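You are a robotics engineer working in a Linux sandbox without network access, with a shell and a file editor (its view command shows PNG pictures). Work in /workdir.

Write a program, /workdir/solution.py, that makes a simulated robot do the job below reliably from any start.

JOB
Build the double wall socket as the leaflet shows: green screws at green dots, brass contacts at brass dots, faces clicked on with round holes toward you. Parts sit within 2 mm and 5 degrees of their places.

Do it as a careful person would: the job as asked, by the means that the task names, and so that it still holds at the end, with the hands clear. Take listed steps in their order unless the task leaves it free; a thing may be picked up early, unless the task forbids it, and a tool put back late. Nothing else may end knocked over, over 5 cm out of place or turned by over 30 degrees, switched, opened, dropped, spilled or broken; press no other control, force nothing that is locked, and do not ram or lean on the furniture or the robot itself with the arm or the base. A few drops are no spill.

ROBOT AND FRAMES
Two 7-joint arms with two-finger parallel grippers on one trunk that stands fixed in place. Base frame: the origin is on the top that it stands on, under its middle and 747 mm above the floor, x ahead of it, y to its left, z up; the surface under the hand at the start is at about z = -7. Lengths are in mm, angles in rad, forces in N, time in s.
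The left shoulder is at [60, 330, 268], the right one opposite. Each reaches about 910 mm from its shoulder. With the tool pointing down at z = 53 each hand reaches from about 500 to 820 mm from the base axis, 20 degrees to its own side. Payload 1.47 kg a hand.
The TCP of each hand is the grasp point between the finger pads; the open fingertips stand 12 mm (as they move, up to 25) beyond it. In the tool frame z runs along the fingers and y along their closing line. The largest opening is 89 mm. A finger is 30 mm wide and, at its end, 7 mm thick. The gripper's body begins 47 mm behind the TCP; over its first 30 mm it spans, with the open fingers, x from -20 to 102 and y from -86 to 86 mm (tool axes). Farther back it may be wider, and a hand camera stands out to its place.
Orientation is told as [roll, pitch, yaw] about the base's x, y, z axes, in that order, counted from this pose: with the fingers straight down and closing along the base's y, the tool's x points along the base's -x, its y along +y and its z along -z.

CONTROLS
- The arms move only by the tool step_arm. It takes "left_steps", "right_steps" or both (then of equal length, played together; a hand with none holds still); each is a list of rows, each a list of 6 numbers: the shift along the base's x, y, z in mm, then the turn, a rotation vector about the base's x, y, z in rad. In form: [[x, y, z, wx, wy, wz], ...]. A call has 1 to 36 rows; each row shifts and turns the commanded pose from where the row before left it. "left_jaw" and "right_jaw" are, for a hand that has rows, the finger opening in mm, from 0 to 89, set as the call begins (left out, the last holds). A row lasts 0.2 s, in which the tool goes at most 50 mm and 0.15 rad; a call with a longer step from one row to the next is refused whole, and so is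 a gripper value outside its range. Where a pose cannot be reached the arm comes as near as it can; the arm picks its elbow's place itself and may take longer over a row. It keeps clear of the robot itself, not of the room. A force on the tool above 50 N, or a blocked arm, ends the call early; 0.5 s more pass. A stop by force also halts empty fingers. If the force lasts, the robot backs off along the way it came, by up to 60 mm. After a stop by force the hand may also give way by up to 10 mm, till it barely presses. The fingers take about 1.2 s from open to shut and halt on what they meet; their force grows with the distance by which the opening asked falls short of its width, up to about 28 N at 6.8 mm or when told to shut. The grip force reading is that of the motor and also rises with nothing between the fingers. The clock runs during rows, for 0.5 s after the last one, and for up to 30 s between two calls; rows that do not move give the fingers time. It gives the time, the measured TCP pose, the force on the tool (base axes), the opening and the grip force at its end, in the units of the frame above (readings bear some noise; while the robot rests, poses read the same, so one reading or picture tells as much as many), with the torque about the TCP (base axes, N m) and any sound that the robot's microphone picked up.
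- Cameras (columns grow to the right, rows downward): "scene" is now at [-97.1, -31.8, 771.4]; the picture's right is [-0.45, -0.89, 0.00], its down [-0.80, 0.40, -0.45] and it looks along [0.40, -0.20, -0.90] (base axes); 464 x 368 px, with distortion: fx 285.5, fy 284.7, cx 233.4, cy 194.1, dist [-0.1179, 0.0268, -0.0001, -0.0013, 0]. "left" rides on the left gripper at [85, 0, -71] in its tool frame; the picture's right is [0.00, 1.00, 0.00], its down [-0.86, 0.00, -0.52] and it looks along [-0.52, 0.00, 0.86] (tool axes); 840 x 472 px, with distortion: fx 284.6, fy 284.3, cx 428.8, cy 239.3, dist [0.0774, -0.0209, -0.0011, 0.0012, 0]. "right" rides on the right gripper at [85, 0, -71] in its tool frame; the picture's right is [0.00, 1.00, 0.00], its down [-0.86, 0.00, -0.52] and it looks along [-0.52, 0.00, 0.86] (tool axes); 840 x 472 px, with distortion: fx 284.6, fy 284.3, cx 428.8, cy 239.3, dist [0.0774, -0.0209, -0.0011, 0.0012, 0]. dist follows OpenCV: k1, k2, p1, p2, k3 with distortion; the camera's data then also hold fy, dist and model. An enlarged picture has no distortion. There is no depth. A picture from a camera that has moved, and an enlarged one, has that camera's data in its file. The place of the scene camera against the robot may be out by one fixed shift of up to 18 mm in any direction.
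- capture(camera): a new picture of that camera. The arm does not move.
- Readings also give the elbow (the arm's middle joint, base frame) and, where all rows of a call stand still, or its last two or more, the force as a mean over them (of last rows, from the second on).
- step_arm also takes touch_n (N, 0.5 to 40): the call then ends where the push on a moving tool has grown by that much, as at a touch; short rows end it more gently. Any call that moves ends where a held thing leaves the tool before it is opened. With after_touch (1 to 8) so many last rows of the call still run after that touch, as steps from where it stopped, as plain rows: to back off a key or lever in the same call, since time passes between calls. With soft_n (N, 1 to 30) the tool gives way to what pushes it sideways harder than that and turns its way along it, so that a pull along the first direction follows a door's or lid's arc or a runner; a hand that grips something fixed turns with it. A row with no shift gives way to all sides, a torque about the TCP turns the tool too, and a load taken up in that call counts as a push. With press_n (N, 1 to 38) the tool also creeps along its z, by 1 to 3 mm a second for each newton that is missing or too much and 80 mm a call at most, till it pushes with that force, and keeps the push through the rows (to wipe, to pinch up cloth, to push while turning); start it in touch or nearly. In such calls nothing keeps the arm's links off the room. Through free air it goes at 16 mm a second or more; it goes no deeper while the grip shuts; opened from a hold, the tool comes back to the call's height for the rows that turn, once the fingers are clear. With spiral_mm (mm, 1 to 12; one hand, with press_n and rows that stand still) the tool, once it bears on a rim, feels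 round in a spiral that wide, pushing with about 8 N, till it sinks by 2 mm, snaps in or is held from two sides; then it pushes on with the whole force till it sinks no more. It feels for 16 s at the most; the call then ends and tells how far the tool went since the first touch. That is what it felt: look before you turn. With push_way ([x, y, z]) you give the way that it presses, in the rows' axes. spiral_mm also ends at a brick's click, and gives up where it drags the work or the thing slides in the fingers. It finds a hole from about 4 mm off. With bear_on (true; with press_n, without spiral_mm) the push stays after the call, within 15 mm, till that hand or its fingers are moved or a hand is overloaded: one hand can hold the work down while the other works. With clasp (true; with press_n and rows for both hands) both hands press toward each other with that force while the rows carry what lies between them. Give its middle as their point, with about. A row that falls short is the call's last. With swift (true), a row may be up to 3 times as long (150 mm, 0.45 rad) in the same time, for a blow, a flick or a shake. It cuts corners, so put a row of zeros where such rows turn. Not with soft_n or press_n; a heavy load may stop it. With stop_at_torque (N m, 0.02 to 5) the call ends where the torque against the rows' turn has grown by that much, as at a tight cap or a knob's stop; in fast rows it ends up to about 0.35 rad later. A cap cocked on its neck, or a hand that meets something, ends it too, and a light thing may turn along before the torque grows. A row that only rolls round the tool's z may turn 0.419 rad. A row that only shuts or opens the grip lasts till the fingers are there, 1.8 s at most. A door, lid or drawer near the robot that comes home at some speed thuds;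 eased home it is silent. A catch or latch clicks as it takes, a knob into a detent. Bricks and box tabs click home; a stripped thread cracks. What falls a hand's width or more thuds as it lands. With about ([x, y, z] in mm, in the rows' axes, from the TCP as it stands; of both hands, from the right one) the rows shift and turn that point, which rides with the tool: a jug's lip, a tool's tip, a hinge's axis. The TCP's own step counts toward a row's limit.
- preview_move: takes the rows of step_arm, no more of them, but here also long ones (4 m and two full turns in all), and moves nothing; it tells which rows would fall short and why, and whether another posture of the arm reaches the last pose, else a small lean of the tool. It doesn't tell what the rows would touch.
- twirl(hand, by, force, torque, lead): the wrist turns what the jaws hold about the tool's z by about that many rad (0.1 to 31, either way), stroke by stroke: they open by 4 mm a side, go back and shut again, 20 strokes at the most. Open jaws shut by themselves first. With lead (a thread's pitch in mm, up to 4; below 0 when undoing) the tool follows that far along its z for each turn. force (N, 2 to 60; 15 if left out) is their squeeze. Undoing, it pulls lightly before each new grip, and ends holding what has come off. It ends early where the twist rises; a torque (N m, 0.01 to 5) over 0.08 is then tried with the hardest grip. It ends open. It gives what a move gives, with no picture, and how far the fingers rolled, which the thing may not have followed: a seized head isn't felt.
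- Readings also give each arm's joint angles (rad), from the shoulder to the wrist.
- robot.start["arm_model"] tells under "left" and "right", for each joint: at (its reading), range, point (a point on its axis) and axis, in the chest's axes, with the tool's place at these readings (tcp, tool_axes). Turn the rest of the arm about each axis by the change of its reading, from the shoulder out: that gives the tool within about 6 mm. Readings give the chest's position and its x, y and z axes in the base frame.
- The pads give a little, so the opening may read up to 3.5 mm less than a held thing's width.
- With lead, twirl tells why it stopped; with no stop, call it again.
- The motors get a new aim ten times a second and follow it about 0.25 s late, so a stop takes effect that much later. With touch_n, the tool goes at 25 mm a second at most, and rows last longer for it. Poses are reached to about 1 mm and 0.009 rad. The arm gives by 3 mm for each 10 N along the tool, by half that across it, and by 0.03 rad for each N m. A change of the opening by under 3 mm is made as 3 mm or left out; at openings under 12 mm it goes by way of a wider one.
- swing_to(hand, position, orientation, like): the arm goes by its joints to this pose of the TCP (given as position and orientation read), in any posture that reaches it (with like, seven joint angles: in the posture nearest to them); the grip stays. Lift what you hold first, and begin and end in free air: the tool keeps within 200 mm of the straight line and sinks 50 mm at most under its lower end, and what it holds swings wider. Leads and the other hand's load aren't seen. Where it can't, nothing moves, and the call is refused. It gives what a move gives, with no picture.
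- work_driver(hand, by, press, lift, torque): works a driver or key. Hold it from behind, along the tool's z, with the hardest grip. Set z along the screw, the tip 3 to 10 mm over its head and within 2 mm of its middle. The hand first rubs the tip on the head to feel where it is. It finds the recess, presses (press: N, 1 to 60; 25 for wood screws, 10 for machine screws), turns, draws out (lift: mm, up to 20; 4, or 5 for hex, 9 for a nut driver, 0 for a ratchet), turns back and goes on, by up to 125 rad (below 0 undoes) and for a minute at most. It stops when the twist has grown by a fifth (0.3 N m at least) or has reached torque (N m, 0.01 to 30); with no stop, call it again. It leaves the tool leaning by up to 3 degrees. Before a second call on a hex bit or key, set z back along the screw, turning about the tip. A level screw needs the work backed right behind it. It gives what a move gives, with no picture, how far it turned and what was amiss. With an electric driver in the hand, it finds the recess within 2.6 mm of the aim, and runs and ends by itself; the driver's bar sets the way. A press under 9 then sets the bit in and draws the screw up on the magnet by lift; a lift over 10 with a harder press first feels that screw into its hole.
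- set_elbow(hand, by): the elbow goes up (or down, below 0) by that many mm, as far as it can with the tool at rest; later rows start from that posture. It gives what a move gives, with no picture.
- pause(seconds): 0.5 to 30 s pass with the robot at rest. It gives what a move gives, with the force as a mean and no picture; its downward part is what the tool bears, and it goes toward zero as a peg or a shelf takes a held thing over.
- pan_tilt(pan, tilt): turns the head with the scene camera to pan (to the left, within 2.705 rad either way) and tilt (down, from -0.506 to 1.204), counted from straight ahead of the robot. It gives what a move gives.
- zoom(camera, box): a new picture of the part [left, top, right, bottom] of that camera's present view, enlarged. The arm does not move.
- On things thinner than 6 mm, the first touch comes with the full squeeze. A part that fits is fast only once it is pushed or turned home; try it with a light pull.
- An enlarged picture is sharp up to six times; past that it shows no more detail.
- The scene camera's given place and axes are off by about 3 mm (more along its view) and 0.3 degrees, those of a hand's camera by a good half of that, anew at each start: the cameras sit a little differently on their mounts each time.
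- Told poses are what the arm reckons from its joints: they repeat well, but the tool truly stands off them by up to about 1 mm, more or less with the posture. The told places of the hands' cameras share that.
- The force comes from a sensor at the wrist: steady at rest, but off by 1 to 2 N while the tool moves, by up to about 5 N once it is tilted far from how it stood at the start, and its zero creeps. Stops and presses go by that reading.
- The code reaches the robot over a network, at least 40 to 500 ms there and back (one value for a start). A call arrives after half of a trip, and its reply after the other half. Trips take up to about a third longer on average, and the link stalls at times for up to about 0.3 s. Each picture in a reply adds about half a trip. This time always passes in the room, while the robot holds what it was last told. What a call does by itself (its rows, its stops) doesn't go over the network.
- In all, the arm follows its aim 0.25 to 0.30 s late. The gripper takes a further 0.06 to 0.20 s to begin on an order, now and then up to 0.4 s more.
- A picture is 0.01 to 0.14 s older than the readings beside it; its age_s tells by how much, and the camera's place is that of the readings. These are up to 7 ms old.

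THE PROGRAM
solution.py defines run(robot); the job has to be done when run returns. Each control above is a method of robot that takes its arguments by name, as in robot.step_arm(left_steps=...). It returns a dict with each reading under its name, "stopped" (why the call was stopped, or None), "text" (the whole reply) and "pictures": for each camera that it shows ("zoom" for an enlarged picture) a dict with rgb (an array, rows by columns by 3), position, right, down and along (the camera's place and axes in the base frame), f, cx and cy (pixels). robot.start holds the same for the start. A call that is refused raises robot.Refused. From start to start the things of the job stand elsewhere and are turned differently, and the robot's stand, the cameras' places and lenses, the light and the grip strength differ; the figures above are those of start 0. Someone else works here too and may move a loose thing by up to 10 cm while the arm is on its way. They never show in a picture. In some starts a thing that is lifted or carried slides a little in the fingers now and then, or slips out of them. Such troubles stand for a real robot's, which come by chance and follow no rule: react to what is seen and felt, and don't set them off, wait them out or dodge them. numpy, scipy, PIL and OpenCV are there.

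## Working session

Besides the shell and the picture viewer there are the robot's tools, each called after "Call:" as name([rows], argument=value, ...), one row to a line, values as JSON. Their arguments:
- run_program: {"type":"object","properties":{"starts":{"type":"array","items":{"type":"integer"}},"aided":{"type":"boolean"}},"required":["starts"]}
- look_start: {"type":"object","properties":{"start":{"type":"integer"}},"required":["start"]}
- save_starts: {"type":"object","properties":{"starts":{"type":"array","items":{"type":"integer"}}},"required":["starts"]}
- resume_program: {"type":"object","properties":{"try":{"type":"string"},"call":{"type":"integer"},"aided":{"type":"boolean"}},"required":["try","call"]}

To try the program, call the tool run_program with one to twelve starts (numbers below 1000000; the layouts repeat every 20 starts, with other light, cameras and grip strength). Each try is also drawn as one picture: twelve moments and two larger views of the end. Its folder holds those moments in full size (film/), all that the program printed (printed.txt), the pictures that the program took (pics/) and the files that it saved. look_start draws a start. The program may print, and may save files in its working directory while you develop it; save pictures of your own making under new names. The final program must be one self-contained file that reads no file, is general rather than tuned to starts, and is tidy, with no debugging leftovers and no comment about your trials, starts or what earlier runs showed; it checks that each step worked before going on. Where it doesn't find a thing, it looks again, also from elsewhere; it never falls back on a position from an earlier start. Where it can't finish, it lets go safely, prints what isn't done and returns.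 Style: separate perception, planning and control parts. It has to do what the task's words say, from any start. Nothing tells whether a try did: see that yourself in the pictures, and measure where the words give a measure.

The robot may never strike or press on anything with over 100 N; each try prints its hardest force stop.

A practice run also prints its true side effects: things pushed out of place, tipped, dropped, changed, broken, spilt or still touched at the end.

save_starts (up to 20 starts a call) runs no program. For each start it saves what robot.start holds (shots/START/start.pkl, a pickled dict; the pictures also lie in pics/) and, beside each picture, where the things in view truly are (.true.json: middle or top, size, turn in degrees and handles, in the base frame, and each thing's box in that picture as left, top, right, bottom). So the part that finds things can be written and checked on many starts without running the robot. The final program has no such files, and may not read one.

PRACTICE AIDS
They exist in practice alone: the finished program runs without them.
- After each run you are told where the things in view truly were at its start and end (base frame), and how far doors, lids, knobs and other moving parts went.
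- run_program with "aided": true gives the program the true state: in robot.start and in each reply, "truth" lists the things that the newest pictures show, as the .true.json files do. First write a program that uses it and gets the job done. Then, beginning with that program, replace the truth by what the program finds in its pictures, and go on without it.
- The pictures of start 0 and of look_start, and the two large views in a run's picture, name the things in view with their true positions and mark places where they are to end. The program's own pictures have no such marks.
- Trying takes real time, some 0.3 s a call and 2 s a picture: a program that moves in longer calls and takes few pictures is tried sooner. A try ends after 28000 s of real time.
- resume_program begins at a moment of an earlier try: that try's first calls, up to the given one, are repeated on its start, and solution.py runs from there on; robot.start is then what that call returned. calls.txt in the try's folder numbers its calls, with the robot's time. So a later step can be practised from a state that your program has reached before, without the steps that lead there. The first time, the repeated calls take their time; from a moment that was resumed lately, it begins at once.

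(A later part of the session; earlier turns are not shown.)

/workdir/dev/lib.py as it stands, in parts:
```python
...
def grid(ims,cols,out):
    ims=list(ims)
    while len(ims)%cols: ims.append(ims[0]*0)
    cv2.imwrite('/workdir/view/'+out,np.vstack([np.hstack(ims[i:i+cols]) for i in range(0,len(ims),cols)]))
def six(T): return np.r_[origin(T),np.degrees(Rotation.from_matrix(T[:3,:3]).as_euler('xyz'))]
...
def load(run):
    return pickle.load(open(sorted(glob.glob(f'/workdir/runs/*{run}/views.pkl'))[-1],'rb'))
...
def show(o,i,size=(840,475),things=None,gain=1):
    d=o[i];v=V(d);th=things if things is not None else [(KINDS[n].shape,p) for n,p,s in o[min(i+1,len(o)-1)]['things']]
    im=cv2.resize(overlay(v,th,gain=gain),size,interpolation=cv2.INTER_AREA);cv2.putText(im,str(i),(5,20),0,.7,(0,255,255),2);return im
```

```bash
cd /workdir/dev; cat src/70_job.py; cat lib.py
```

```text
# ======================================================================================================================
# The job
# ======================================================================================================================

# From where the left hand looks over the table: x, y and yaw. The right hand's are their mirror images.
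STATIONS = [(340, 60, 0), (270, 90, PI), (380, 400, PI), (440, 330, PI / 2)]

# How far a guessed pose may be out, along and about x, y and z.
ANYHOW = (5, 5, 3, 0.14, 0.14, 0.1)
ROUGH = (4, 4, 1, 0.03, 0.03, 0.1)
CLOSE = (2.5, 2.5, 1.5, 0.03, 0.03, 0.04)
EXACT = (1, 1, 0.6, 0.004, 0.004, 0.012)
IN_SEAT = (0.6, 0.6, 0.08, 0.002, 0.002, 0.01)
OFF_SEAT = (2, 2, 3, 0.06, 0.1, 0.04)
IN_GRIP = (1.0, 0.4, 0.15, 0.002, 0.002, 0.005)
SLID = (4, 0.4, 3, 0.004, 0.2, 0.005)


class Scout:
    """Finds and measures things with the hands' cameras and keeps the bench up to date."""

    def __init__(self, team, bench):
        self.team, self.bench = team, bench
        self.rejected = []  # the (kind, place) of the guesses of the present search that came to nothing

    def survey(self, lost=None):
        """Looks over the table from all stations; a search for a lost part ends when nothing is missing."""
        self.rejected = []
        for hand in list(self.team.chains):
            for x, y, yaw in STATIONS:
                if lost and not self.bench.missing():
                    return
                arm = self.team.use(hand)
                arm.open_wide()
                if arm.travel(tool_pose((x, arm.side * y, HIGH - 20), arm.side * yaw)):
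                    arm.straighten()
                    if not arm.calibrated:
                        arm.calibrate()
                    self.look_round(lost)

    def search_near(self, point, lost=None):
        """Looks round a point from up to three sides, until nothing is missing."""
        self.rejected = []
        arm = self.team.arm
        above = np.r_[point[:2], self.bench.table + 170]
        for yaw in yaw_and_lean(arm.aim)[0] + np.array([0, 2.1, -2.1]):
            if self.bench.missing():
                arm.open_wide()
                goals = (tool_pose(above, yaw + turn) @ pose((back, 0, 0)) for back in (0, 90) for turn in TURNS[:3])
                if any(reaches(self.bench, arm.chain, goal) and arm.travel(goal) for goal in goals):
                    self.look_round(lost)

    def look_round(self, lost):
        """Adds the missing things that are in view. A part of the kind that is lost may lie on any side and on others."""
        view = self.team.arm.view()
        self.bench.note_surroundings(view)
        for kind, astray in [*[(kind, False) for kind in KIT], (lost, True)]:
            for guesses in self.sightings(view, kind, astray) if kind in self.bench.missing() else ():
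                if kind in self.bench.missing() and not self.examine(kind, guesses):
                    self.rejected.append((kind, origin(guesses[0].pose)))

    def sightings(self, view, kind, astray):
        """For each place that is worth a closer look, the guesses at how a thing of this kind lies there."""
        shape, table = kind.shape, self.bench.table
        if kind in CONTACTS and not astray:
            slots = [tray.pose @ pose((0, y, 0)) for tray in self.bench.all_of(TRAY) for y in TRAY_SLOTS]
            return [[Guess(slot, CLOSE, 2)] for slot in slots if view.sees(apply(slot, shape.corners)).all()]
        rests = range(len(resting_poses(shape))) if astray and kind.handling and kind is not PLATE else [UPRIGHT]
        floor, spread, depth = ((table + 14, ANYHOW, 16) if kind is PLATE else (table, ANYHOW, 12) if astray
                                else (table, ROUGH, 7 if kind is JIG else 3))
        found = [item for rest in rests for item in spot(view, kind, floor, rest, 0.42 if astray else 0.55)]
        room, places = self.bench.room(), []
        for _, place in sorted(found, key=lambda item: -item[0]):
            if self.may_lie(view, Thing(kind, place), room, astray):
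                guesses = next((known for known in places if gap(known[0].pose, place)[0] < 30), None)
                if guesses is None:
                    places.append(guesses := [])
                guesses += [Guess(turned(shape, place, UP * yaw), spread, depth) for yaw in ((0, PI) if kind.mark or astray else (0,))]
        return places[:4]

    def may_lie(self, view, thing, room, astray):
        """Whether a guessed thing is in plain view, on the table, and not at something that is known to be another."""
        middle, others = thing.middle, self.bench.things
        return (view.sees(thing.corners).mean() > 0.9 and room(middle[None])[0] > -thing.kind.shape.radius - 45
                and all(level_gap(middle, chain.base) > 85 for chain in self.team.chains.values())
                and all(shape.distance(apply(inverse(place), [middle]))[0] > 0 for shape, place in self.bench.tall_bodies())
                and (astray or thing.kind is PLATE or all(other.plan_gap(middle) > 0 for other in others))
                and not self.is_known(thing)
                and sum(kind is thing.kind and level_gap(place, middle) < 20 for kind, place in self.rejected) < 2 + astray)

    def is_known(self, thing):
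        return any(other.kind.shape is thing.kind.shape and level_gap(other.middle, thing.middle) < 8 for other in self.bench.things)

    def examine(self, kind, guesses):
        """Takes a closer look at a place, and adds the thing if it is there and isn't known yet."""
        thing = Thing(kind, guesses[0].pose)
        if self.is_known(thing) or not self.identify(thing, guesses, known=False) or self.is_known(thing):
            return False
        self.bench.things.append(thing)
        return True

    def identify(self, thing, guesses, known):
        """Measures a thing in an enlarged picture; tells whether it is there."""
        view = self.team.arm.close_up(thing.corners, 3 * guesses[0].spread[0])
        fit = recognise(view, thing.kind, guesses, self.bench.floor_under(thing), self.bench.round(thing), known)
        if fit:
            self.bench.put(thing, fit.pose)
        return fit is not None

    def confirm(self, thing):
        """Measures a loose thing anew; one that is no longer there is forgotten."""
        tray = self.bench.tray_under(thing)
        if tray:
            self.identify(tray, [Guess(tray.pose, ROUGH, 2)], known=True)
        if not self.identify(thing, [Guess(thing.pose, CLOSE, 2), Guess(thing.pose, ANYHOW, 5)], known=True):
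            self.bench.lose(thing)
            raise Setback(f"a {thing.kind.name} is no longer where it was")

    def measure_grip(self, view, thing, grip):
        """The pose in the tool frame of a held thing, which may have slid between the pads."""
        tool = self.team.arm.tool
        fit = fit_either(view, thing.kind.shape, *[Guess(tool @ grip, spread, axes=tool) for spread in (IN_GRIP, SLID)])
        if fit.support < 0.38:
            raise Setback(f"the {thing.kind.name} isn't seen in the fingers")
        return inverse(tool) @ fit.pose

    def measure_work(self, view):
        """Measures the jig, and the parts that are built in as far as they show."""
        jig = self.bench.jig
        for spread in (CLOSE, EXACT):
            fit = fit_pose(view, JIG.shape, Guess(jig.pose, spread), self.bench.round(jig), 120)
            if fit.support < 0.3:
                raise Setback("the jig isn't seen")
            self.bench.put(jig, fit.pose)
        for thing in self.bench.built_in():
            fit = fit_pose(view, thing.kind.shape, Guess(thing.pose, IN_SEAT), self.bench.round(thing), 45)
            if fit.support > 0.45 and fit.count > 60:
                thing.pose = fit.pose

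    def misfit(self, thing, step):
        """Measures a part that has been let go at its seat; tells what is wrong with how it sits, if anything is."""
        view = self.team.arm.close_up(self.bench.jig.corners, 4)
        thing.pose = seat_pose(self.bench, step)
        self.measure_work(view)
        seat = seat_pose(self.bench, step)
        fit = fit_either(view, thing.kind.shape, Guess(seat, IN_SEAT), Guess(raised(seat, 3), OFF_SEAT), self.bench.round(thing))
        if fit.support < 0.38:
            self.bench.lose(thing)
            raise Setback(f"the {thing.kind.name} isn't seen in its seat")
        thing.pose = fit.pose
        offset = twist_of(inverse(self.bench.jig.pose @ pose(step.seat)) @ fit.pose)
        aside, high, angle = np.linalg.norm(offset[:2]), offset[2], np.degrees(np.linalg.norm(offset[3:]))
        if aside > 1.9 or high > 1.2 or angle > 3:
            return f"the {thing.kind.name} sits {aside:.1f} mm aside, {high:.1f} mm high and {angle:.1f} degrees askew"
        return None


class Handler:
    """Takes, carries and places parts with the hand that is at work."""
    # Where a part catches, it is aimed this far aside, in turn.
    ASIDE = [(0, 0), (0, 0), (-0.8, 0), (0.8, 0), (0, 0.7), (0, -0.7), (-1.7, 0), (1.7, 0)]

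    def __init__(self, team, bench, scout):
        self.team, self.bench, self.scout = team, bench, scout
        self.held = self.grip = None  # a thing and its pose in the tool frame

    def take(self, move):
        arm, thing, grasp = self.team.use(move.hand), move.thing, move.grasp
        grip = inverse(grasp.tool) @ thing.pose
        self.bench.misses.append((move.hand, grasp.tool))
        arm.set_jaw(grasp.opening)
        if not arm.travel(backed_off(grasp.tool, HEADROOM), then=[grasp.tool]):
            raise Setback(f"the {arm.hand} hand finds no way to a {thing.kind.name}")
        arm.straighten()
        self.scout.confirm(thing)
        tool = thing.pose @ inverse(grip)
        if np.any(np.greater(gap(tool, grasp.tool), (9, 0.15))):
            raise Setback(f"a {thing.kind.name} lies otherwise than planned for")
        arm.settle(backed_off(tool, HEADROOM - 4))
        if arm.feel((backed_off(tool, 5), 5), (tool, 1)) and gap(arm.tool, tool)[0] > 1.6:
            raise Setback(f"the fingers meet something over a {thing.kind.name}")
        arm.set_jaw(0)
        if abs(arm.opening - grasp.width) > 2.5:
            arm.set_jaw(grasp.opening)
            raise Setback(f"the fingers have missed a {thing.kind.name}")
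        self.held, self.grip = thing, shifted(grip, origin(inverse(arm.tool) @ tool) * [1, 0, 1])
        self.bench.misses.pop()
        arm.follow([backed_off(tool, rise) for rise in (6, 18, HEADROOM)])

    def look_at_held(self, *others):
        """Measures how the held thing sits, in a picture that holds these other things too."""
        arm = self.team.arm
        self.held.pose = arm.tool @ self.grip
        view = arm.close_up(np.vstack([thing.corners for thing in (self.held, *others)]), 4)
        self.grip = self.scout.measure_grip(view, self.held, self.grip)
        self.held.pose = arm.tool @ self.grip
        return view

    def carry_over(self, targets):
        """Brings the held thing over the first of these poses to which there is a way, and returns that."""
        arm, corners = self.team.arm, self.held.kind.shape.corners
        for target in targets:
            tool = target @ inverse(self.grip)
            rise = self.bench.table + HEADROOM - apply(target, corners)[:, 2].min()
            if arm.travel(raised(tool, rise), apply(self.grip, corners), [tool]):
                arm.straighten()
                return target
        raise Setback(f"there is no way for a {self.held.kind.name} to its place")

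    def lay_down(self, targets):
        arm = self.team.arm
        target = self.carry_over(targets)
        with suppress(Setback):
            self.look_at_held()
        tool = target @ inverse(self.grip)
        arm.feel((raised(tool, 40), 5), (raised(tool, 7), 3), (raised(tool, -7), 0.7), force=3)
        if arm.tool[2, 3] > tool[2, 3] + 7:
            arm.follow([raised(tool, HEADROOM)])
            self.bench.empty[:, level_gap(self.bench.grid, origin(target)) < self.held.kind.shape.radius] = False
            raise Setback("a spot that seemed free is taken")
        self.let_go()

    def insert(self, step):
        """Lowers the held part into its seat. Where it catches, it is eased on, or else lifted and aimed anew."""
        arm, handling = self.team.arm, step.kind.handling
        self.carry_over([seat_pose(self.bench, step)])
        hover, arm.snapped = arm.aim[2, 3], False
        for aside in self.ASIDE:
            self.scout.measure_work(self.look_at_held(self.bench.jig))
            tool = seat_pose(self.bench, step) @ pose((*aside, 0)) @ inverse(self.grip)
            arm.settle(at_height(tool, hover - 4))
            arm.feel((at_height(tool, hover - 7), 1.5), (raised(tool, handling.release), 1), force=3)
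            arm.press(8, tool[2, 3] + handling.guided)
            if arm.tool[2, 3] < tool[2, 3] + handling.guided:
                self.let_go()
                return
            arm.follow([at_height(arm.aim, hover)], 8)
        raise Setback(f"the {step.kind.name} doesn't go into its seat")

    def let_go(self):
        arm = self.team.arm
        self.held.pose, self.held = arm.tool @ self.grip, None
        arm.set_jaw(arm.opening + 5)
        self.withdraw()

    def withdraw(self):
        arm = self.team.arm
        clear = max(self.bench.table + HEADROOM + 50 - arm.aim[2, 3], 26)
        arm.follow([backed_off(arm.aim, rise) for rise in (3, 10, 25, clear)])

    def press_on(self, thing, force):
        """Presses on the middle of a part with the fingertips."""
        arm = self.team.arm
        arm.set_jaw(14 if thing.kind in (FACE, BACK) else 0)
        top = apply(thing.pose, (0, 0, thing.kind.shape.corners[:, 2].max()))
        tool = shifted(arm.aim, top + UP * tip_reach(arm.opening) - origin(arm.aim))
        arm.follow([raised(tool, 8)])
        arm.feel((raised(tool, -22), 1))
        arm.press(force)
        arm.follow([raised(tool, 0), raised(tool, 4)], 6)
        self.withdraw()

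    def free_hand(self):
        """After a setback: lifts the hand clear of the work and lays down what it still holds."""
        arm, thing = self.team.arm, self.held
        arm.wait()
        if thing:
            thing.pose = arm.tool @ self.grip
            if arm.opening < 2:
                self.bench.lose(thing)
                self.held = None
        with suppress(Setback):
            self.withdraw()
        if self.held:
            spots = free_spots(self.bench, self.team.chains, thing)
            targets = resting_places(self.bench, thing.kind.shape, nearest_rest(*thing.body), spots)
            self.lay_down(within_reach(self.bench, arm.chain, self.grip, targets))

    def leave(self):
        """Lets go of what is still held, on whatever is under it if need be, and takes the hand away."""
        arm = self.team.arm
        for _ in range(3):
            with suppress(Setback):
                self.free_hand()
                break
        if self.held:
            with suppress(Setback):
                arm.feel((at_height(arm.aim, self.bench.table + 20), 3))
            self.let_go()
        arm.park()


class Builder:
    """Takes the leaflet's steps one by one and tries each again until it has worked."""
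    TRIES = 12

    def __init__(self, robot):
        self.bench = Bench()
        self.team = Team(robot, self.bench)
        self.scout = Scout(self.team, self.bench)
        self.handler = Handler(self.team, self.bench, self.scout)

    def build(self):
        self.team.rise()
        self.scout.survey()
        while self.bench.to_do():
            self.install(self.bench.to_do()[0])

    def install(self, step):
        self.bench.misses.clear()
        upset = False
        for _ in range(self.TRIES):
            try:
                if upset:
                    self.handler.free_hand()
                upset = False
                if self.attempt(step):
                    return
            except Setback as setback:
                print(f"Setback: {setback}.")
                upset = True
        raise Setback(f"a {step.kind.name} could not be built in")

    def attempt(self, step):
        """Builds a part in, or lays it where that can be done next; tells whether it is in."""
        self.find(JIG)
        self.find(step.kind)
        things = self.bench.loose(step.kind)
        things = [thing for thing in things if self.bench.jig.plan_gap(thing.middle) < 0] or things
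        seat = seat_pose(self.bench, step)
        moves = [move for thing in things for move in fitting_moves(self.bench, self.team.chains, thing, seat)]
        move = min(moves, key=lambda move: move.cost, default=None)
        if move is None or move.cost > 4:
            self.stage(things, seat)
            return False
        self.handler.take(move)
        self.handler.insert(step)
        self.secure(move.thing, step)
        return True

    def find(self, kind):
        """Looks until all parts of a kind are known: where one was lost, under the wall plate, then everywhere."""
        if kind in self.bench.missing() and kind in self.bench.last_seen:
            self.scout.search_near(self.bench.last_seen.pop(kind), kind)
        if kind not in (JIG, PLATE):
            self.clear_plate()
        if kind in self.bench.missing():
            self.bench.forget_loose()
            self.scout.survey(kind)
        if kind in self.bench.missing():
            raise Setback(f"a {kind.name} isn't found")

    def clear_plate(self):
        """Lays the wall plate aside if it is over or next to another part, or may hide one."""
        for plate in self.bench.loose(PLATE):
            crowds = any(plate.plan_gap(thing.corners) < 15 for thing in self.bench.things if thing is not plate)
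            if crowds or (self.bench.missing() and plate.corners[:, 2].max() > self.bench.table + 10):
                source = plate.middle
                self.stage([plate], self.bench.jig.pose @ pose(STEPS[-1].seat))
                self.scout.search_near(source)

    def stage(self, things, seat):
        """Lays one of these parts on a free spot."""
        move = next((move for thing in things for move in staging_moves(self.bench, self.team.chains, thing, seat)), None)
        if move is None:
            self.bench.lose(things[0])
            raise Setback(f"there is no way to take a {things[0].kind.name}")
        self.handler.take(move)
        self.handler.lay_down(move.targets)

    def secure(self, thing, step):
        """Clicks a face on, and makes sure that a part sits in its seat; one that hangs is pushed home lightly."""
        if thing.kind is FACE:
            self.handler.press_on(thing, 46)
            if not self.team.arm.snapped:
                raise Setback("the face hasn't clicked")
        if thing.kind is PLATE:
            self.handler.press_on(thing, 30)
        if self.scout.misfit(thing, step):
            if level_gap(origin(thing.pose), origin(seat_pose(self.bench, step))) < 3:
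                self.handler.press_on(thing, 10)
            misfit = self.scout.misfit(thing, step)
            if misfit:
                raise Setback(misfit)
        thing.step = step


def run(robot):
    builder = Builder(robot)
    try:
        builder.build()
        print("The double wall socket is built.")
    except (Setback, robot.Refused) as trouble:
        print(f"Stopped: {trouble}. Not built in: {', '.join(step.kind.name for step in builder.bench.to_do())}.")
    with suppress(Setback, robot.Refused):
        builder.handler.leave()
import glob,pickle,sys,time
for _f in sorted(glob.glob('/workdir/dev/src/*.py')): exec(compile(open(_f).read(),_f,'exec'))
np.set_printoptions(precision=2,suppress=True,linewidth=170)
def overlay(view,items,screens=(),zoom=1,crop=None,gain=1):
    im=np.clip(view.rgb[...,::-1]*gain,0,255).astype(np.uint8);off=np.zeros(2)
    if crop:
        uv=view.project(apply(items[0][1],items[0][0].corners));c=(uv.min(0)+uv.max(0))/2;zoom=min(np.array(crop)/(np.ptp(uv,axis=0)+20));off=np.array(crop)/2-c*zoom
    im=cv2.warpAffine(im,np.c_[np.eye(2)*zoom,off],crop or (int(im.shape[1]*zoom),int(im.shape[0]*zoom)),flags=cv2.INTER_CUBIC)
    for (sh,T),col in zip(items,itertools.cycle([(0,0,255),(0,255,0),(255,0,255),(0,255,255)])):
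        P=apply(T,sh.edges[0]);P=P[view.sees(P,[*screens,*items])]
        for p in view.project(P)*zoom+off: cv2.circle(im,(int(p[0]*16),int(p[1]*16)),12,col,-1,cv2.LINE_AA,4)
    return im
def grid(ims,cols,out):
    ims=list(ims)
    while len(ims)%cols: ims.append(ims[0]*0)
    cv2.imwrite('/workdir/view/'+out,np.vstack([np.hstack(ims[i:i+cols]) for i in range(0,len(ims),cols)]))
def six(T): return np.r_[origin(T),np.degrees(Rotation.from_matrix(T[:3,:3]).as_euler('xyz'))]
def V(d):
    return View(dict(rgb=cv2.imdecode(d['jpg'],1),f=d['f'],cx=d['c'][0],cy=d['c'][1]),d['camera'],[(finger_shape(d['opening']),d['tool'])])
def bgr(v,size=None):
    im=v.rgb[...,::-1].astype(np.uint8);return cv2.resize(im,size,interpolation=cv2.INTER_AREA) if size else im.copy()
KINDS={k.name:k for k in KIT}
def load(run):
    return pickle.load(open(sorted(glob.glob(f'/workdir/runs/*{run}/views.pkl'))[-1],'rb'))
def bench_of(o,i=-1):
    b=Bench();d=o[i];b.table=d['table'];b.things=[Thing(KINDS[n],p,STEPS[s] if type(s) is int else None) for n,p,s in d['things']]
    for e in o[:i%len(o)+1]:
        if e['f']<400 and e['tool'][2,3]>120: b.note_surroundings(V(e))
    return b
_st=pickle.load(open('/workdir/shots/0/start.pkl','rb'));CH={h:Chain(_st,h) for h in('left','right')}
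def show(o,i,size=(840,475),things=None,gain=1):
    d=o[i];v=V(d);th=things if things is not None else [(KINDS[n].shape,p) for n,p,s in o[min(i+1,len(o)-1)]['things']]
    im=cv2.resize(overlay(v,th,gain=gain),size,interpolation=cv2.INTER_AREA);cv2.putText(im,str(i),(5,20),0,.7,(0,255,255),2);return im
```

```bash
cd /workdir; ls runs | tail -12; grep -v "  fit \|looks \|swing\|settle\|>feel\|>measure\|>let_go\|<travel True\|>confirm\|>misfit" runs/*018_start29/log.txt | cut -c1-200 | sed -n 14,110p
```

```text
017_start19
017_start3
017_start7
017_start8
018_start20
018_start21
018_start23
018_start25
018_start29
018_start30
018_start33
018_start38
  52   68.2 v24   >travel [340.0, -60.0, 350.0, 180.0, 0.0, 180.0]
  56   79.2 v24   >calibrate
  68   90.6 v28   <calibrate None [-0.19, -0.18, 1.35, 0.02, 0.05, 0.11]
  68   90.6 v28   >look_round None
  71   90.6 v31   >travel [270.0, -90.0, 350.0, 180.0, 0.0, 0.0]
  74  101.1 v31   >look_round None
  77  101.1 v34   >travel [380.0, -400.0, 350.0, 180.0, 0.0, 0.0]
  80  108.4 v34   >look_round None
  83  108.4 v37   >travel [440.0, -330.0, 350.0, 180.0, 0.0, 90.0]
  85  114.8 v37   >look_round None
  88  114.8 v40  <survey None table -7.5 missing ['back', 'brass contact'] leaflets [[526.0, -48.0], [664.0, -744.0]]
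        jig@[299.82, -22.03, 4.52, 0.1, 0.54, 10.12]
        tray@[305.82, -224.02, -1.37, 0.08, -0.01, 10.2]
        wall plate@[424.3, -172.95, 10.14, -0.07, 0.02, 147.54]
        back@[399.35, 103.93, -7.11, 0.04, -0.04, -13.64]
        face@[424.72, 3.7, -7.32, 0.0, -0.01, -19.26]
        face@[263.71, -381.84, -7.65, 0.01, 0.02, -100.43]
        tinned contact@[297.92, -180.26, -1.37, -0.0, 0.0, 10.16]
        tinned contact@[303.18, -209.75, -1.38, -0.0, -0.0, 10.14]
        bracket@[175.71, 25.99, -6.94, 0.02, 0.05, 52.14]
        bracket@[139.97, 207.56, -6.91, -0.01, -0.06, -157.8]
  88  114.8 v40  >install bracket(0, 26.0, 0)
  88  114.8 v40   >stage . [300.07, -22.03, 30.72, 0.1, 0.54, 10.12]
  88  114.8 v40    >take right wall plate@[424.3, -172.95, 10.14, -0.07, 0.02, 147.54] tool[424.28, -172.98, 36.36, -0.07, 0.0, 147.54] w21.4 o35.4 c-1.54 ->[310.0, 230.0, -7.47, 0.0, 0.0, 10.12]
  89  119.6 v40     >travel [424.24, -173.04, 88.36, -179.93, 0.0, -32.46]
  93  126.3 v41     <confirm None wall plate@[423.46, -174.78, 11.96, 0.09, 0.03, 147.39] table -7.5
  95  132.3 v41     <feel False tool [423.0, -174.7, 38.3, 0.11, 0.29, 147.19] off [-0.45  0.    0.15] F [ 0.1 -0.1  0.3] o 35.1
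  97  135.6 v41    >lay_down .
  97  135.6 v41     >travel [310.33, 230.05, 70.86, 180.0, 0.02, -169.88] (56, 3) .
  99  138.9 v41      STOP stopped in row 12 (right hand): the held thing left the tool; the commanded pose is now the measured one
  99  138.9 v41      !travel stopped in row 12 (right hand): the held thing left the tool; the commanded pose is now the measured one
  99  138.9 v41     !lay_down stopped in row 12 (right hand): the held thing left the tool; the commanded pose is now the measured one
  99  138.9 v41    !stage stopped in row 12 (right hand): the held thing left the tool; the commanded pose is now the measured one
  99  138.9 v41   >free_hand
 101  142.6 v41   >take right bracket@[175.71, 25.99, -6.94, 0.02, 0.05, 52.14] tool[185.68, 18.27, 21.24, 0.02, 0.05, 52.14] w4.6 o20.6 c-0.66 ->[295.25, 3.57, 4.57, 0.1, 0.54, 10.12]
 102  144.0 v41    >travel [185.72, 18.3, 73.24, 179.98, -0.05, -127.86]
 106  152.4 v42    <confirm None bracket@[176.9, 25.23, -6.25, -0.02, -0.04, 51.95] table -7.5
 108  158.5 v42    <feel False tool [186.9, 16.8, 21.8, 0.0, 0.0, 52.08] off [ 0.05 -0.65 -0.15] F [ 0.1 -0.2  0.1] o 20.7
 110  161.6 v42   >insert bracket(0, 26.0, 0)
 110  161.6 v42    >travel [297.61, -8.86, 73.97, 179.9, -0.54, -169.88] (188, 3) .
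 113  164.9 v43    <measure_grip [-0.18, 12.23, 29.12, -180.0, 0.01, -179.93] 
 113  164.9 v43    <measure_work None jig [300.44, -24.04, 5.58, -0.05, 0.01, 10.09] 
 115  173.9 v43    <feel True tool [298.5, -10.2, 43.3, 0.11, 0.0, 10.37] off [0.57 0.34 0.  ] F [-0.2 -0.2  1.2] o 4.8
 116  175.0 v43       p [298.4, -10.1, 43.1] [-1.0, -0.6, 2.3]
 117  175.9 v43       p [298.5, -10.2, 41.9] [-1.1, -0.3, 2.6]
 118  176.9 v43       p [298.4, -10.4, 41.4] [0.5, -0.7, 4.5]
 120  178.9 v44    <measure_grip [-0.56, 12.25, 29.31, 179.95, 6.67, -179.7] 
 120  178.9 v44    <measure_work None jig [300.21, -24.16, 5.61, -0.04, 0.07, 10.06] 
 122  188.8 v44    <feel True tool [300.9, -9.5, 46.4, 0.29, 6.82, 10.37] off [ 0.21  0.57 -0.  ] F [0.3 0.  0.4] o 4.8
 123  189.8 v44       p [301.0, -9.9, 46.1] [0.3, 0.6, 2.1]
 124  190.8 v44       p [301.3, -10.1, 45.0] [-0.1, 0.0, 3.2]
 125  191.8 v44       p [300.9, -10.3, 43.6] [-0.3, 0.1, 3.0]
 126  192.7 v44       p [301.0, -10.2, 42.5] [-0.4, -0.1, 3.1]
 127  193.8 v44       p [301.0, -10.1, 41.2] [-0.5, -0.2, 3.3]
 128  194.8 v44       p [301.0, -10.1, 41.2] [-1.2, -1.3, 6.2]
 130  196.8 v45    <measure_grip [-1.58, 12.16, 30.36, 179.97, 12.71, -179.93] 
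 130  196.8 v45    <measure_work None jig [300.47, -24.34, 5.27, -0.05, -0.05, 10.08] 
 132  208.2 v45    <feel False tool [302.6, -10.1, 36.2, 0.23, 12.89, 10.03] off [ 0.25 -0.16  0.35] F [0.3 0.  0.4] o 4.8
 134  211.8 v45   >secure bracket@[295.32, 1.08, 6.29, 0.18, 0.18, 9.9] bracket(0, 26.0, 0)
 135  211.8 v46     <measure_work None jig [300.21, -24.41, 5.55, -0.04, 0.18, 10.06] 
 135  211.8 v46    <misfit None bracket rel [-0.4, -0.33, 0.01, 0.0, -0.02, 0.15]
 135  211.8 v46  >install bracket(0, -26.0, 0)
 135  211.8 v46   >take right bracket@[139.97, 207.56, -6.91, -0.01, -0.06, -157.8] tool[135.24, 219.23, 21.28, -0.01, -0.06, -157.8] w4.6 o20.6 c-0.57 ->[304.75, -50.01, 5.57, -0.04, 0.18, 10.06]
 136  213.6 v46    >travel [135.29, 219.24, 73.28, -179.99, 0.06, 22.2]
 137  213.6 v46     PREVIEW right hand would fall short: row 12, 13, 14 (row 12: the arm would meet the other arm; short by 48.0 mm and 0.279 rad; no clear posture reaches the last pose from here; it 
 138  213.6 v46     PREVIEW right hand would fall short: row 18, 19, 20, 21 (row 18: the arm would meet the other arm; short by 20.0 mm and 0.14 rad; no clear posture reaches the last pose from here; 
 139  213.6 v46     PREVIEW right hand would fall short: row 24, 25, 26, 27 (row 24: the arm would meet the other arm; short by 24.0 mm and 0.0 rad; no clear posture reaches the last pose from here; i
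 140  213.6 v46     PREVIEW right hand would fall short: row 20, 21 (row 20: the arm would meet the other arm; short by 55.0 mm and 0.314 rad; no clear posture reaches the last pose from here; it does
 141  213.6 v46     PREVIEW right hand would fall short: row 28, 29, 30, 31 (row 28: the arm would meet the other arm; short by 14.0 mm and 0.0 rad; no clear posture reaches the last pose from here; i
 141  213.6 v46    <travel False 
 141  213.6 v46    !take the right hand finds no way to a bracket
 141  213.6 v46   >free_hand
 143  218.7 v46   >take right bracket@[139.97, 207.56, -6.91, -0.01, -0.06, -157.8] tool[135.24, 219.23, 21.28, 0.01, 0.06, 22.2] w4.6 o20.6 c1.93 ->[304.75, -50.01, 5.57, -0.04, 0.18, 10.06]
 144  219.6 v46    >travel [135.29, 219.24, 73.28, 179.99, -0.06, -157.8]
 145  219.6 v46     PREVIEW right hand would fall short: row 8, 9, 10, 11 (row 8: the arm would meet the other arm; short by 8.0 mm and 0.0 rad; no clear posture reaches the last pose from here; it do
 146  219.6 v46     PREVIEW right hand would fall short: row 8, 9, 10, 11 (row 8: the arm would meet the other arm; short by 22.0 mm and 0.017 rad; no clear posture reaches the last pose from here; it
 147  219.6 v46     PREVIEW right hand would fall short: row 18, 19, 20, 21 (row 18: the arm would meet the other arm; short by 12.0 mm and 0.0 rad; no clear posture reaches the last pose from here; i
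 148  219.6 v46     PREVIEW right hand would fall short: row 18, 19, 20, 21 (row 18: the arm would meet the other arm; short by 12.0 mm and 0.0 rad; no clear posture reaches the last pose from here; i
 149  219.6 v46     PREVIEW right hand would fall short: row 24, 25 (row 24: the arm would meet the other arm; short by 48.0 mm and 0.506 rad; no clear posture reaches the last pose from here; it does
 150  219.6 v46     PREVIEW right hand would fall short: row 24, 25 (row 24: the arm would meet the other arm; short by 48.0 mm and 0.506 rad; no clear posture reaches the last pose from here; it does
 150  219.6 v46    <travel False 
 150  219.6 v46    !take the right hand finds no way to a bracket
 150  219.6 v46   >free_hand
 152  224.7 v46   >stage . [304.75, -50.01, 5.57, -0.04, 0.18, 10.06]
 152  224.7 v46    >take left bracket@[139.97, 207.56, -6.91, -0.01, -0.06, -157.8] tool[121.26, 213.53, 22.04, -0.02, 45.0, -157.81] w4.6 o20.6 c0.01 ->[250.0, 140.0, -6.45, 0.0, 0.0, 10.06]
 152  224.7 v46     >travel [119.87, -709.92, 370.0, -180.0, 0.0, -90.0]
 156  237.4 v46     >travel [73.12, 193.87, 74.04, -179.98, -45.0, 22.19]
 160  247.3 v47     <confirm None bracket@[141.54, 206.83, -5.45, 0.01, 0.03, -158.01] table -6.5
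 162  255.3 v47     <feel True tool [122.1, 212.7, 24.7, 0.23, 44.81, -157.56] off [0.17 0.17 0.22] F [-0.1  0.3  0.8] o 20.4
 164  258.7 v47    >lay_down .
 164  258.7 v47     >travel [267.77, 130.36, 75.71, 180.0, -45.06, -169.94] (188, 3) .
 168  272.1 v47      STOP stopped (left hand): the held thing left the tool; the commanded pose is now the measured one
 168  272.1 v47      HEARD thud
 169  272.1 v48      !measure_grip the bracket isn't seen in the fingers
 171  286.9 v48     <feel True tool [268.9, 130.4, 22.6, -0.92, 44.63, 9.8] off [ 1.1 -0.   0. ] F [ 0.  -0.1  0.2] o 0.0
 173  290.6 v48   >take left bracket@[251.35, 139.63, -7.82, -0.65, -0.42, 10.45] tool[253.37, 127.51, 20.5, -0.65, -0.42, 10.45] w4.6 o20.6 c-1.21 ->[304.75, -50.01, 5.57, -0.04, 0.18, 10.06]
 174  292.0 v48    >travel [252.88, 128.03, 72.5, -179.35, 0.42, -169.55]
```

```bash
cd /workdir; for s in 20 21 23 25 29 30 33 38; do echo "== $s"; grep -v "  fit \|looks \|swing\|>measure\|>let_go\|<travel True\|>confirm\|>misfit\|PREVIEW" runs/*018_start$s/log.txt | grep -B2 "STOP" | cut -c1-150; done
```

```text
== 20
== 21
 200  369.5 v57    >feel . .
 201  373.2 v57    <feel False tool [202.4, -181.8, 36.3, -0.23, -0.11, 175.78] off [-0.13 -0.38 -0.18] F [0.  0.4 0. ] o 16.0
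 203  376.4 v57    STOP stopped in row 4 (left hand): the held thing left the tool; the commanded pose is now the measured one
== 23
== 25
== 29
  97  135.6 v41    >lay_down .
  97  135.6 v41     >travel [310.33, 230.05, 70.86, 180.0, 0.02, -169.88] (56, 3) .
  99  138.9 v41      STOP stopped in row 12 (right hand): the held thing left the tool; the commanded pose is now the measured one
--
 164  258.7 v47    >lay_down .
 164  258.7 v47     >travel [267.77, 130.36, 75.71, 180.0, -45.06, -169.94] (188, 3) .
 168  272.1 v47      STOP stopped (left hand): the held thing left the tool; the commanded pose is now the measured one
== 30
 157  228.9 v57   >insert back(0, -26.0, 1.5)
 157  228.9 v57    >travel [294.2, 154.68, 75.68, 179.83, -0.09, 174.69] (140, 3) .
 159  233.0 v57     STOP stopped in row 17 (left hand): the held thing left the tool; the commanded pose is now the measured one
--
 208  316.7 v68    >feel . .
 209  320.4 v68    <feel False tool [248.5, -1.5, 36.8, -0.4, -0.23, 174.29] off [-0.05 -0.3  -0.2 ] F [ 0.2 -0.6 -0.3] o 15.8
 211  323.4 v68    STOP stopped in row 4 (left hand): the held thing left the tool; the commanded pose is now the measured one
== 33
== 38
 124  172.6 v42   >insert bracket(0, -26.0, 0)
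 124  172.6 v42    >travel [306.87, -106.23, 78.08, 179.91, -0.13, 175.6] (188, 3) .
 126  176.0 v42     STOP stopped in row 14 (left hand): the held thing left the tool; the commanded pose is now the measured one
--
 198  310.5 v53   >insert back(0, -26.0, 1.5)
 198  310.5 v53    >travel [307.44, -93.8, 77.43, 179.81, -0.17, 175.63] (140, 3) .
 200  312.2 v53     STOP stopped in row 5 (left hand): the held thing left the tool; the commanded pose is now the measured one
--
 283  465.4 v72   >insert tinned contact(0, -31.4, 5.4)
 283  465.4 v72    >travel [308.28, -98.82, 85.85, 179.85, -0.1, 175.69] (56, 3) .
 285  468.4 v72     STOP stopped in row 12 (left hand): the held thing left the tool; the commanded pose is now the measured one
```

```bash
cd /workdir; grep -v "  fit \|looks \|swing\|settle\|>feel\|>measure\|>let_go\|<travel True\|>confirm\|>misfit\|PREVIEW" runs/*018_start29/log.txt | cut -c1-200 | awk '$1>=173' | head -50; ls runs/018_start29 runs/018_start29/film
```

```text
        jig@[299.82, -22.03, 4.52, 0.1, 0.54, 10.12]
        tray@[305.82, -224.02, -1.37, 0.08, -0.01, 10.2]
        wall plate@[424.3, -172.95, 10.14, -0.07, 0.02, 147.54]
        back@[399.35, 103.93, -7.11, 0.04, -0.04, -13.64]
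        face@[424.72, 3.7, -7.32, 0.0, -0.01, -19.26]
        face@[263.71, -381.84, -7.65, 0.01, 0.02, -100.43]
        tinned contact@[297.92, -180.26, -1.37, -0.0, 0.0, 10.16]
        tinned contact@[303.18, -209.75, -1.38, -0.0, -0.0, 10.14]
        bracket@[175.71, 25.99, -6.94, 0.02, 0.05, 52.14]
        bracket@[139.97, 207.56, -6.91, -0.01, -0.06, -157.8]
 173  290.6 v48   >take left bracket@[251.35, 139.63, -7.82, -0.65, -0.42, 10.45] tool[253.37, 127.51, 20.5, -0.65, -0.42, 10.45] w4.6 o20.6 c-1.21 ->[304.75, -50.01, 5.57, -0.04, 0.18, 10.06]
 174  292.0 v48    >travel [252.88, 128.03, 72.5, -179.35, 0.42, -169.55]
 178  296.4 v49     !confirm a bracket is no longer where it was
 178  296.4 v49    !take a bracket is no longer where it was
 178  296.4 v49   >free_hand
 180  300.5 v49   >search_near [251.3 139.7   2.4] bracket
 181  302.5 v49    >travel [251.25, 139.73, 163.55, 180.0, 0.0, -169.63]
 183  304.7 v49    >look_round bracket
 191  304.7 v57    >travel [251.25, 139.73, 163.55, 180.0, 0.0, -49.31]
 193  317.1 v57    >look_round bracket
 194  317.1 v58    >travel [251.25, 139.73, 163.55, 180.0, 0.0, 70.05]
 196  322.9 v58    >look_round bracket
 197  322.9 v59   >stage . [304.75, -50.01, 5.57, -0.04, 0.18, 10.06]
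 197  322.9 v59    !stage there is no way to take a bracket
 197  322.9 v59   !install a bracket could not be built in
 197  322.9 v59  >free_hand
 199  328.0 v59  >travel [120.13, 710.08, 370.0, 180.0, 0.0, 90.0]
runs/018_start29:
calls.txt
film
film.png
log.txt
pics
printed.txt
solution.py
views.pkl

runs/018_start29/film:
00_0s.png
01_23s.png
02_44s.png
03_68s.png
04_88s.png
05_106s.png
06_132s.png
07_159s.png
08_189s.png
09_235s.png
10_287s.png
11_333s.png
```

```bash
cd /workdir/dev; cat > t.py <<'E'
from lib import *
o=load('018_start29')
print([(n,six(p)) for n,p,s in o[-1]['things'] if n=='bracket'])
ims=[show(o,i,(700,395),things=[]) for i in (50,58,59)]
o=load('018_start38')
print(len(o),[(n,six(p)) for n,p,s in o[-1]['things'] if 'tinn' in n])
ims+=[show(o,i,(700,395),things=[]) for i in (73,74,len(o)-1)]
grid(ims,2,'a.png')
E
python3 t.py; grep -A12 "look_round bracket" /workdir/runs/018_start29/log.txt | tail -14 | cut -c1-200;  grep -v "swing\|settle\|>feel\|>measure\|>let_go\|<travel True\|>confirm\|>misfit\|PREVIEW" /workdir/runs/018_start38/log.txt | awk '$1+0>=285' | head -24 | cut -c1-180
```

```text
[('bracket', array([295.32,   0.8 ,   5.54,  -0.04,   0.15,  10.22])), ('bracket', array([ 460.09, -216.62,   -7.75,   43.56,  -10.68,  -90.01]))]
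128 [('tinned contact', array([310.65, -47.82,  14.93,   0.15,   0.09,  -4.54]))]
 187  304.7 v53       fit bracket fit[507.04, -201.9, -6.27, -0.0, -0.03, -80.36] s0.13 n392 d [-5.   6.9  0.2 -0.  -0.   9.6]
 187  304.7 v53       fit bracket fit[507.19, -201.6, -6.4, -0.03, -0.59, -81.18] s0.13 n391 d [-5.3  7.   0.  -0.  -0.6  8.8]
--
 193  317.1 v57    >look_round bracket
 194  317.1 v58    >travel [251.25, 139.73, 163.55, 180.0, 0.0, 70.05]
 196  322.9 v58    <travel True 
 196  322.9 v58    >look_round bracket
 197  322.9 v59   >stage . [304.75, -50.01, 5.57, -0.04, 0.18, 10.06]
 197  322.9 v59    !stage there is no way to take a bracket
 197  322.9 v59   !install a bracket could not be built in
 197  322.9 v59  >free_hand
 199  328.0 v59  >travel [120.13, 710.08, 370.0, 180.0, 0.0, 90.0]
 201  332.6 v59  <travel True 
 201  332.6 v59  {'capture': 2.3750836849212646, 'step_arm': 200.533212184906, 'preview_move': 21.44384789466858, 'zoom': 79.31275844573975, 'swing_to': 14.85171389579773}
 285  468.4 v72     STOP stopped in row 12 (left hand): the held thing left the tool; the commanded pose is now the measured one
 285  468.4 v72     !travel stopped in row 12 (left hand): the held thing left the tool; the commanded pose is now the measured one
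 285  468.4 v72    !insert stopped in row 12 (left hand): the held thing left the tool; the commanded pose is now the measured one
 285  468.4 v72   >free_hand
 287  471.7 v72   >search_near [ 280.2 -221.1   61.7] tinned contact
 288  473.7 v72    >travel [280.24, -221.15, 167.47, 180.0, 0.0, -80.19]
 290  475.7 v72    >look_round tinned contact
 292  475.7 v74       fit brass contact fit[257.53, -313.16, 3.27, 0.01, 0.0, 176.33] s0.22 n140 d [3.1 3.4 0.  0.  0.  0.7]
 292  475.7 v74       fit brass contact fit[268.67, -310.18, 4.33, 1.04, -0.48, 176.21] s0.31 n150 d [-7.8 -0.4  1.   1.  -0.5  0.6]
 292  475.7 v74       looks tinned contact False False s0.31 n150 plain:0.73 plain:0.73 table:0.00 mark 0.50
 293  475.7 v75       fit brass contact fit[270.65, -284.0, 3.26, 0.0, -0.03, 175.84] s0.30 n146 d [-7.7  3.4 -0.   0.  -0.   0.2]
 293  475.7 v75       fit brass contact fit[270.74, -282.28, 4.27, 0.25, -0.44, 176.39] s0.31 n154 d [-7.7  1.6  1.   0.2 -0.4  0.8]
 293  475.7 v75       looks tinned contact False False s0.30 n146 plain:0.56 plain:0.56 table:0.00 mark 0.50
 294  475.7 v76       fit brass contact fit[273.15, -252.44, 3.26, 0.0, -0.03, 175.77] s0.31 n144 d [-7.8  1.7 -0.   0.  -0.   0.2]
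 294  475.7 v76       fit brass contact fit[273.07, -252.75, 3.82, -1.53, -0.47, 175.56] s0.32 n146 d [-7.8  2.   0.6 -1.6 -0.5 -0. ]
 294  475.7 v76       looks tinned contact False False s0.31 n144 plain:0.55 plain:0.55 table:0.00 mark 0.50
 295  475.7 v77       fit brass contact fit[275.53, -220.55, 3.26, -0.0, -0.04, 175.94] s0.41 n193 d [-7.7 -0.3 -0.  -0.  -0.   0.4]
 295  475.7 v77       fit brass contact fit[275.42, -221.3, 5.77, -0.69, -0.49, 175.96] s0.42 n195 d [-7.7  0.5  2.5 -0.8 -0.5  0.4]
 295  475.7 v77       looks tinned contact False False s0.41 n193 plain:0.42 plain:0.42 table:0.00 mark 0.50
 296  475.7 v78       fit brass contact fit[315.67, -69.85, -2.53, 0.0, 0.0, -4.09] s0.00 n0 d [-5.8 -2.5 -0.   0.   0.  -4.1]
 296  475.7 v78       fit brass contact fit[331.8, -70.2, -0.27, 0.09, 10.29, -0.28] s0.07 n12 d [10.3 -2.8  2.3  0.1 10.3 -0.3]
 296  475.7 v78       fit brass contact fit[315.67, -69.85, -2.53, -0.0, -0.0, 175.91] s0.00 n0 d [ 5.8  2.5 -0.  -0.  -0.  -4.1]
 296  475.7 v78       fit brass contact fit[331.81, -70.2, -0.27, -0.09, -10.29, 179.72] s0.07 n12 d [-10.3   2.8   2.3  -0.1 -10.3  -0.3]
 296  475.7 v78       fit brass contact fit[297.14, -72.96, -2.53, 0.0, 0.0, -6.64] s0.00 n0 d [-0.4 -5.6 -0.   0.   0.  -6.6]
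```

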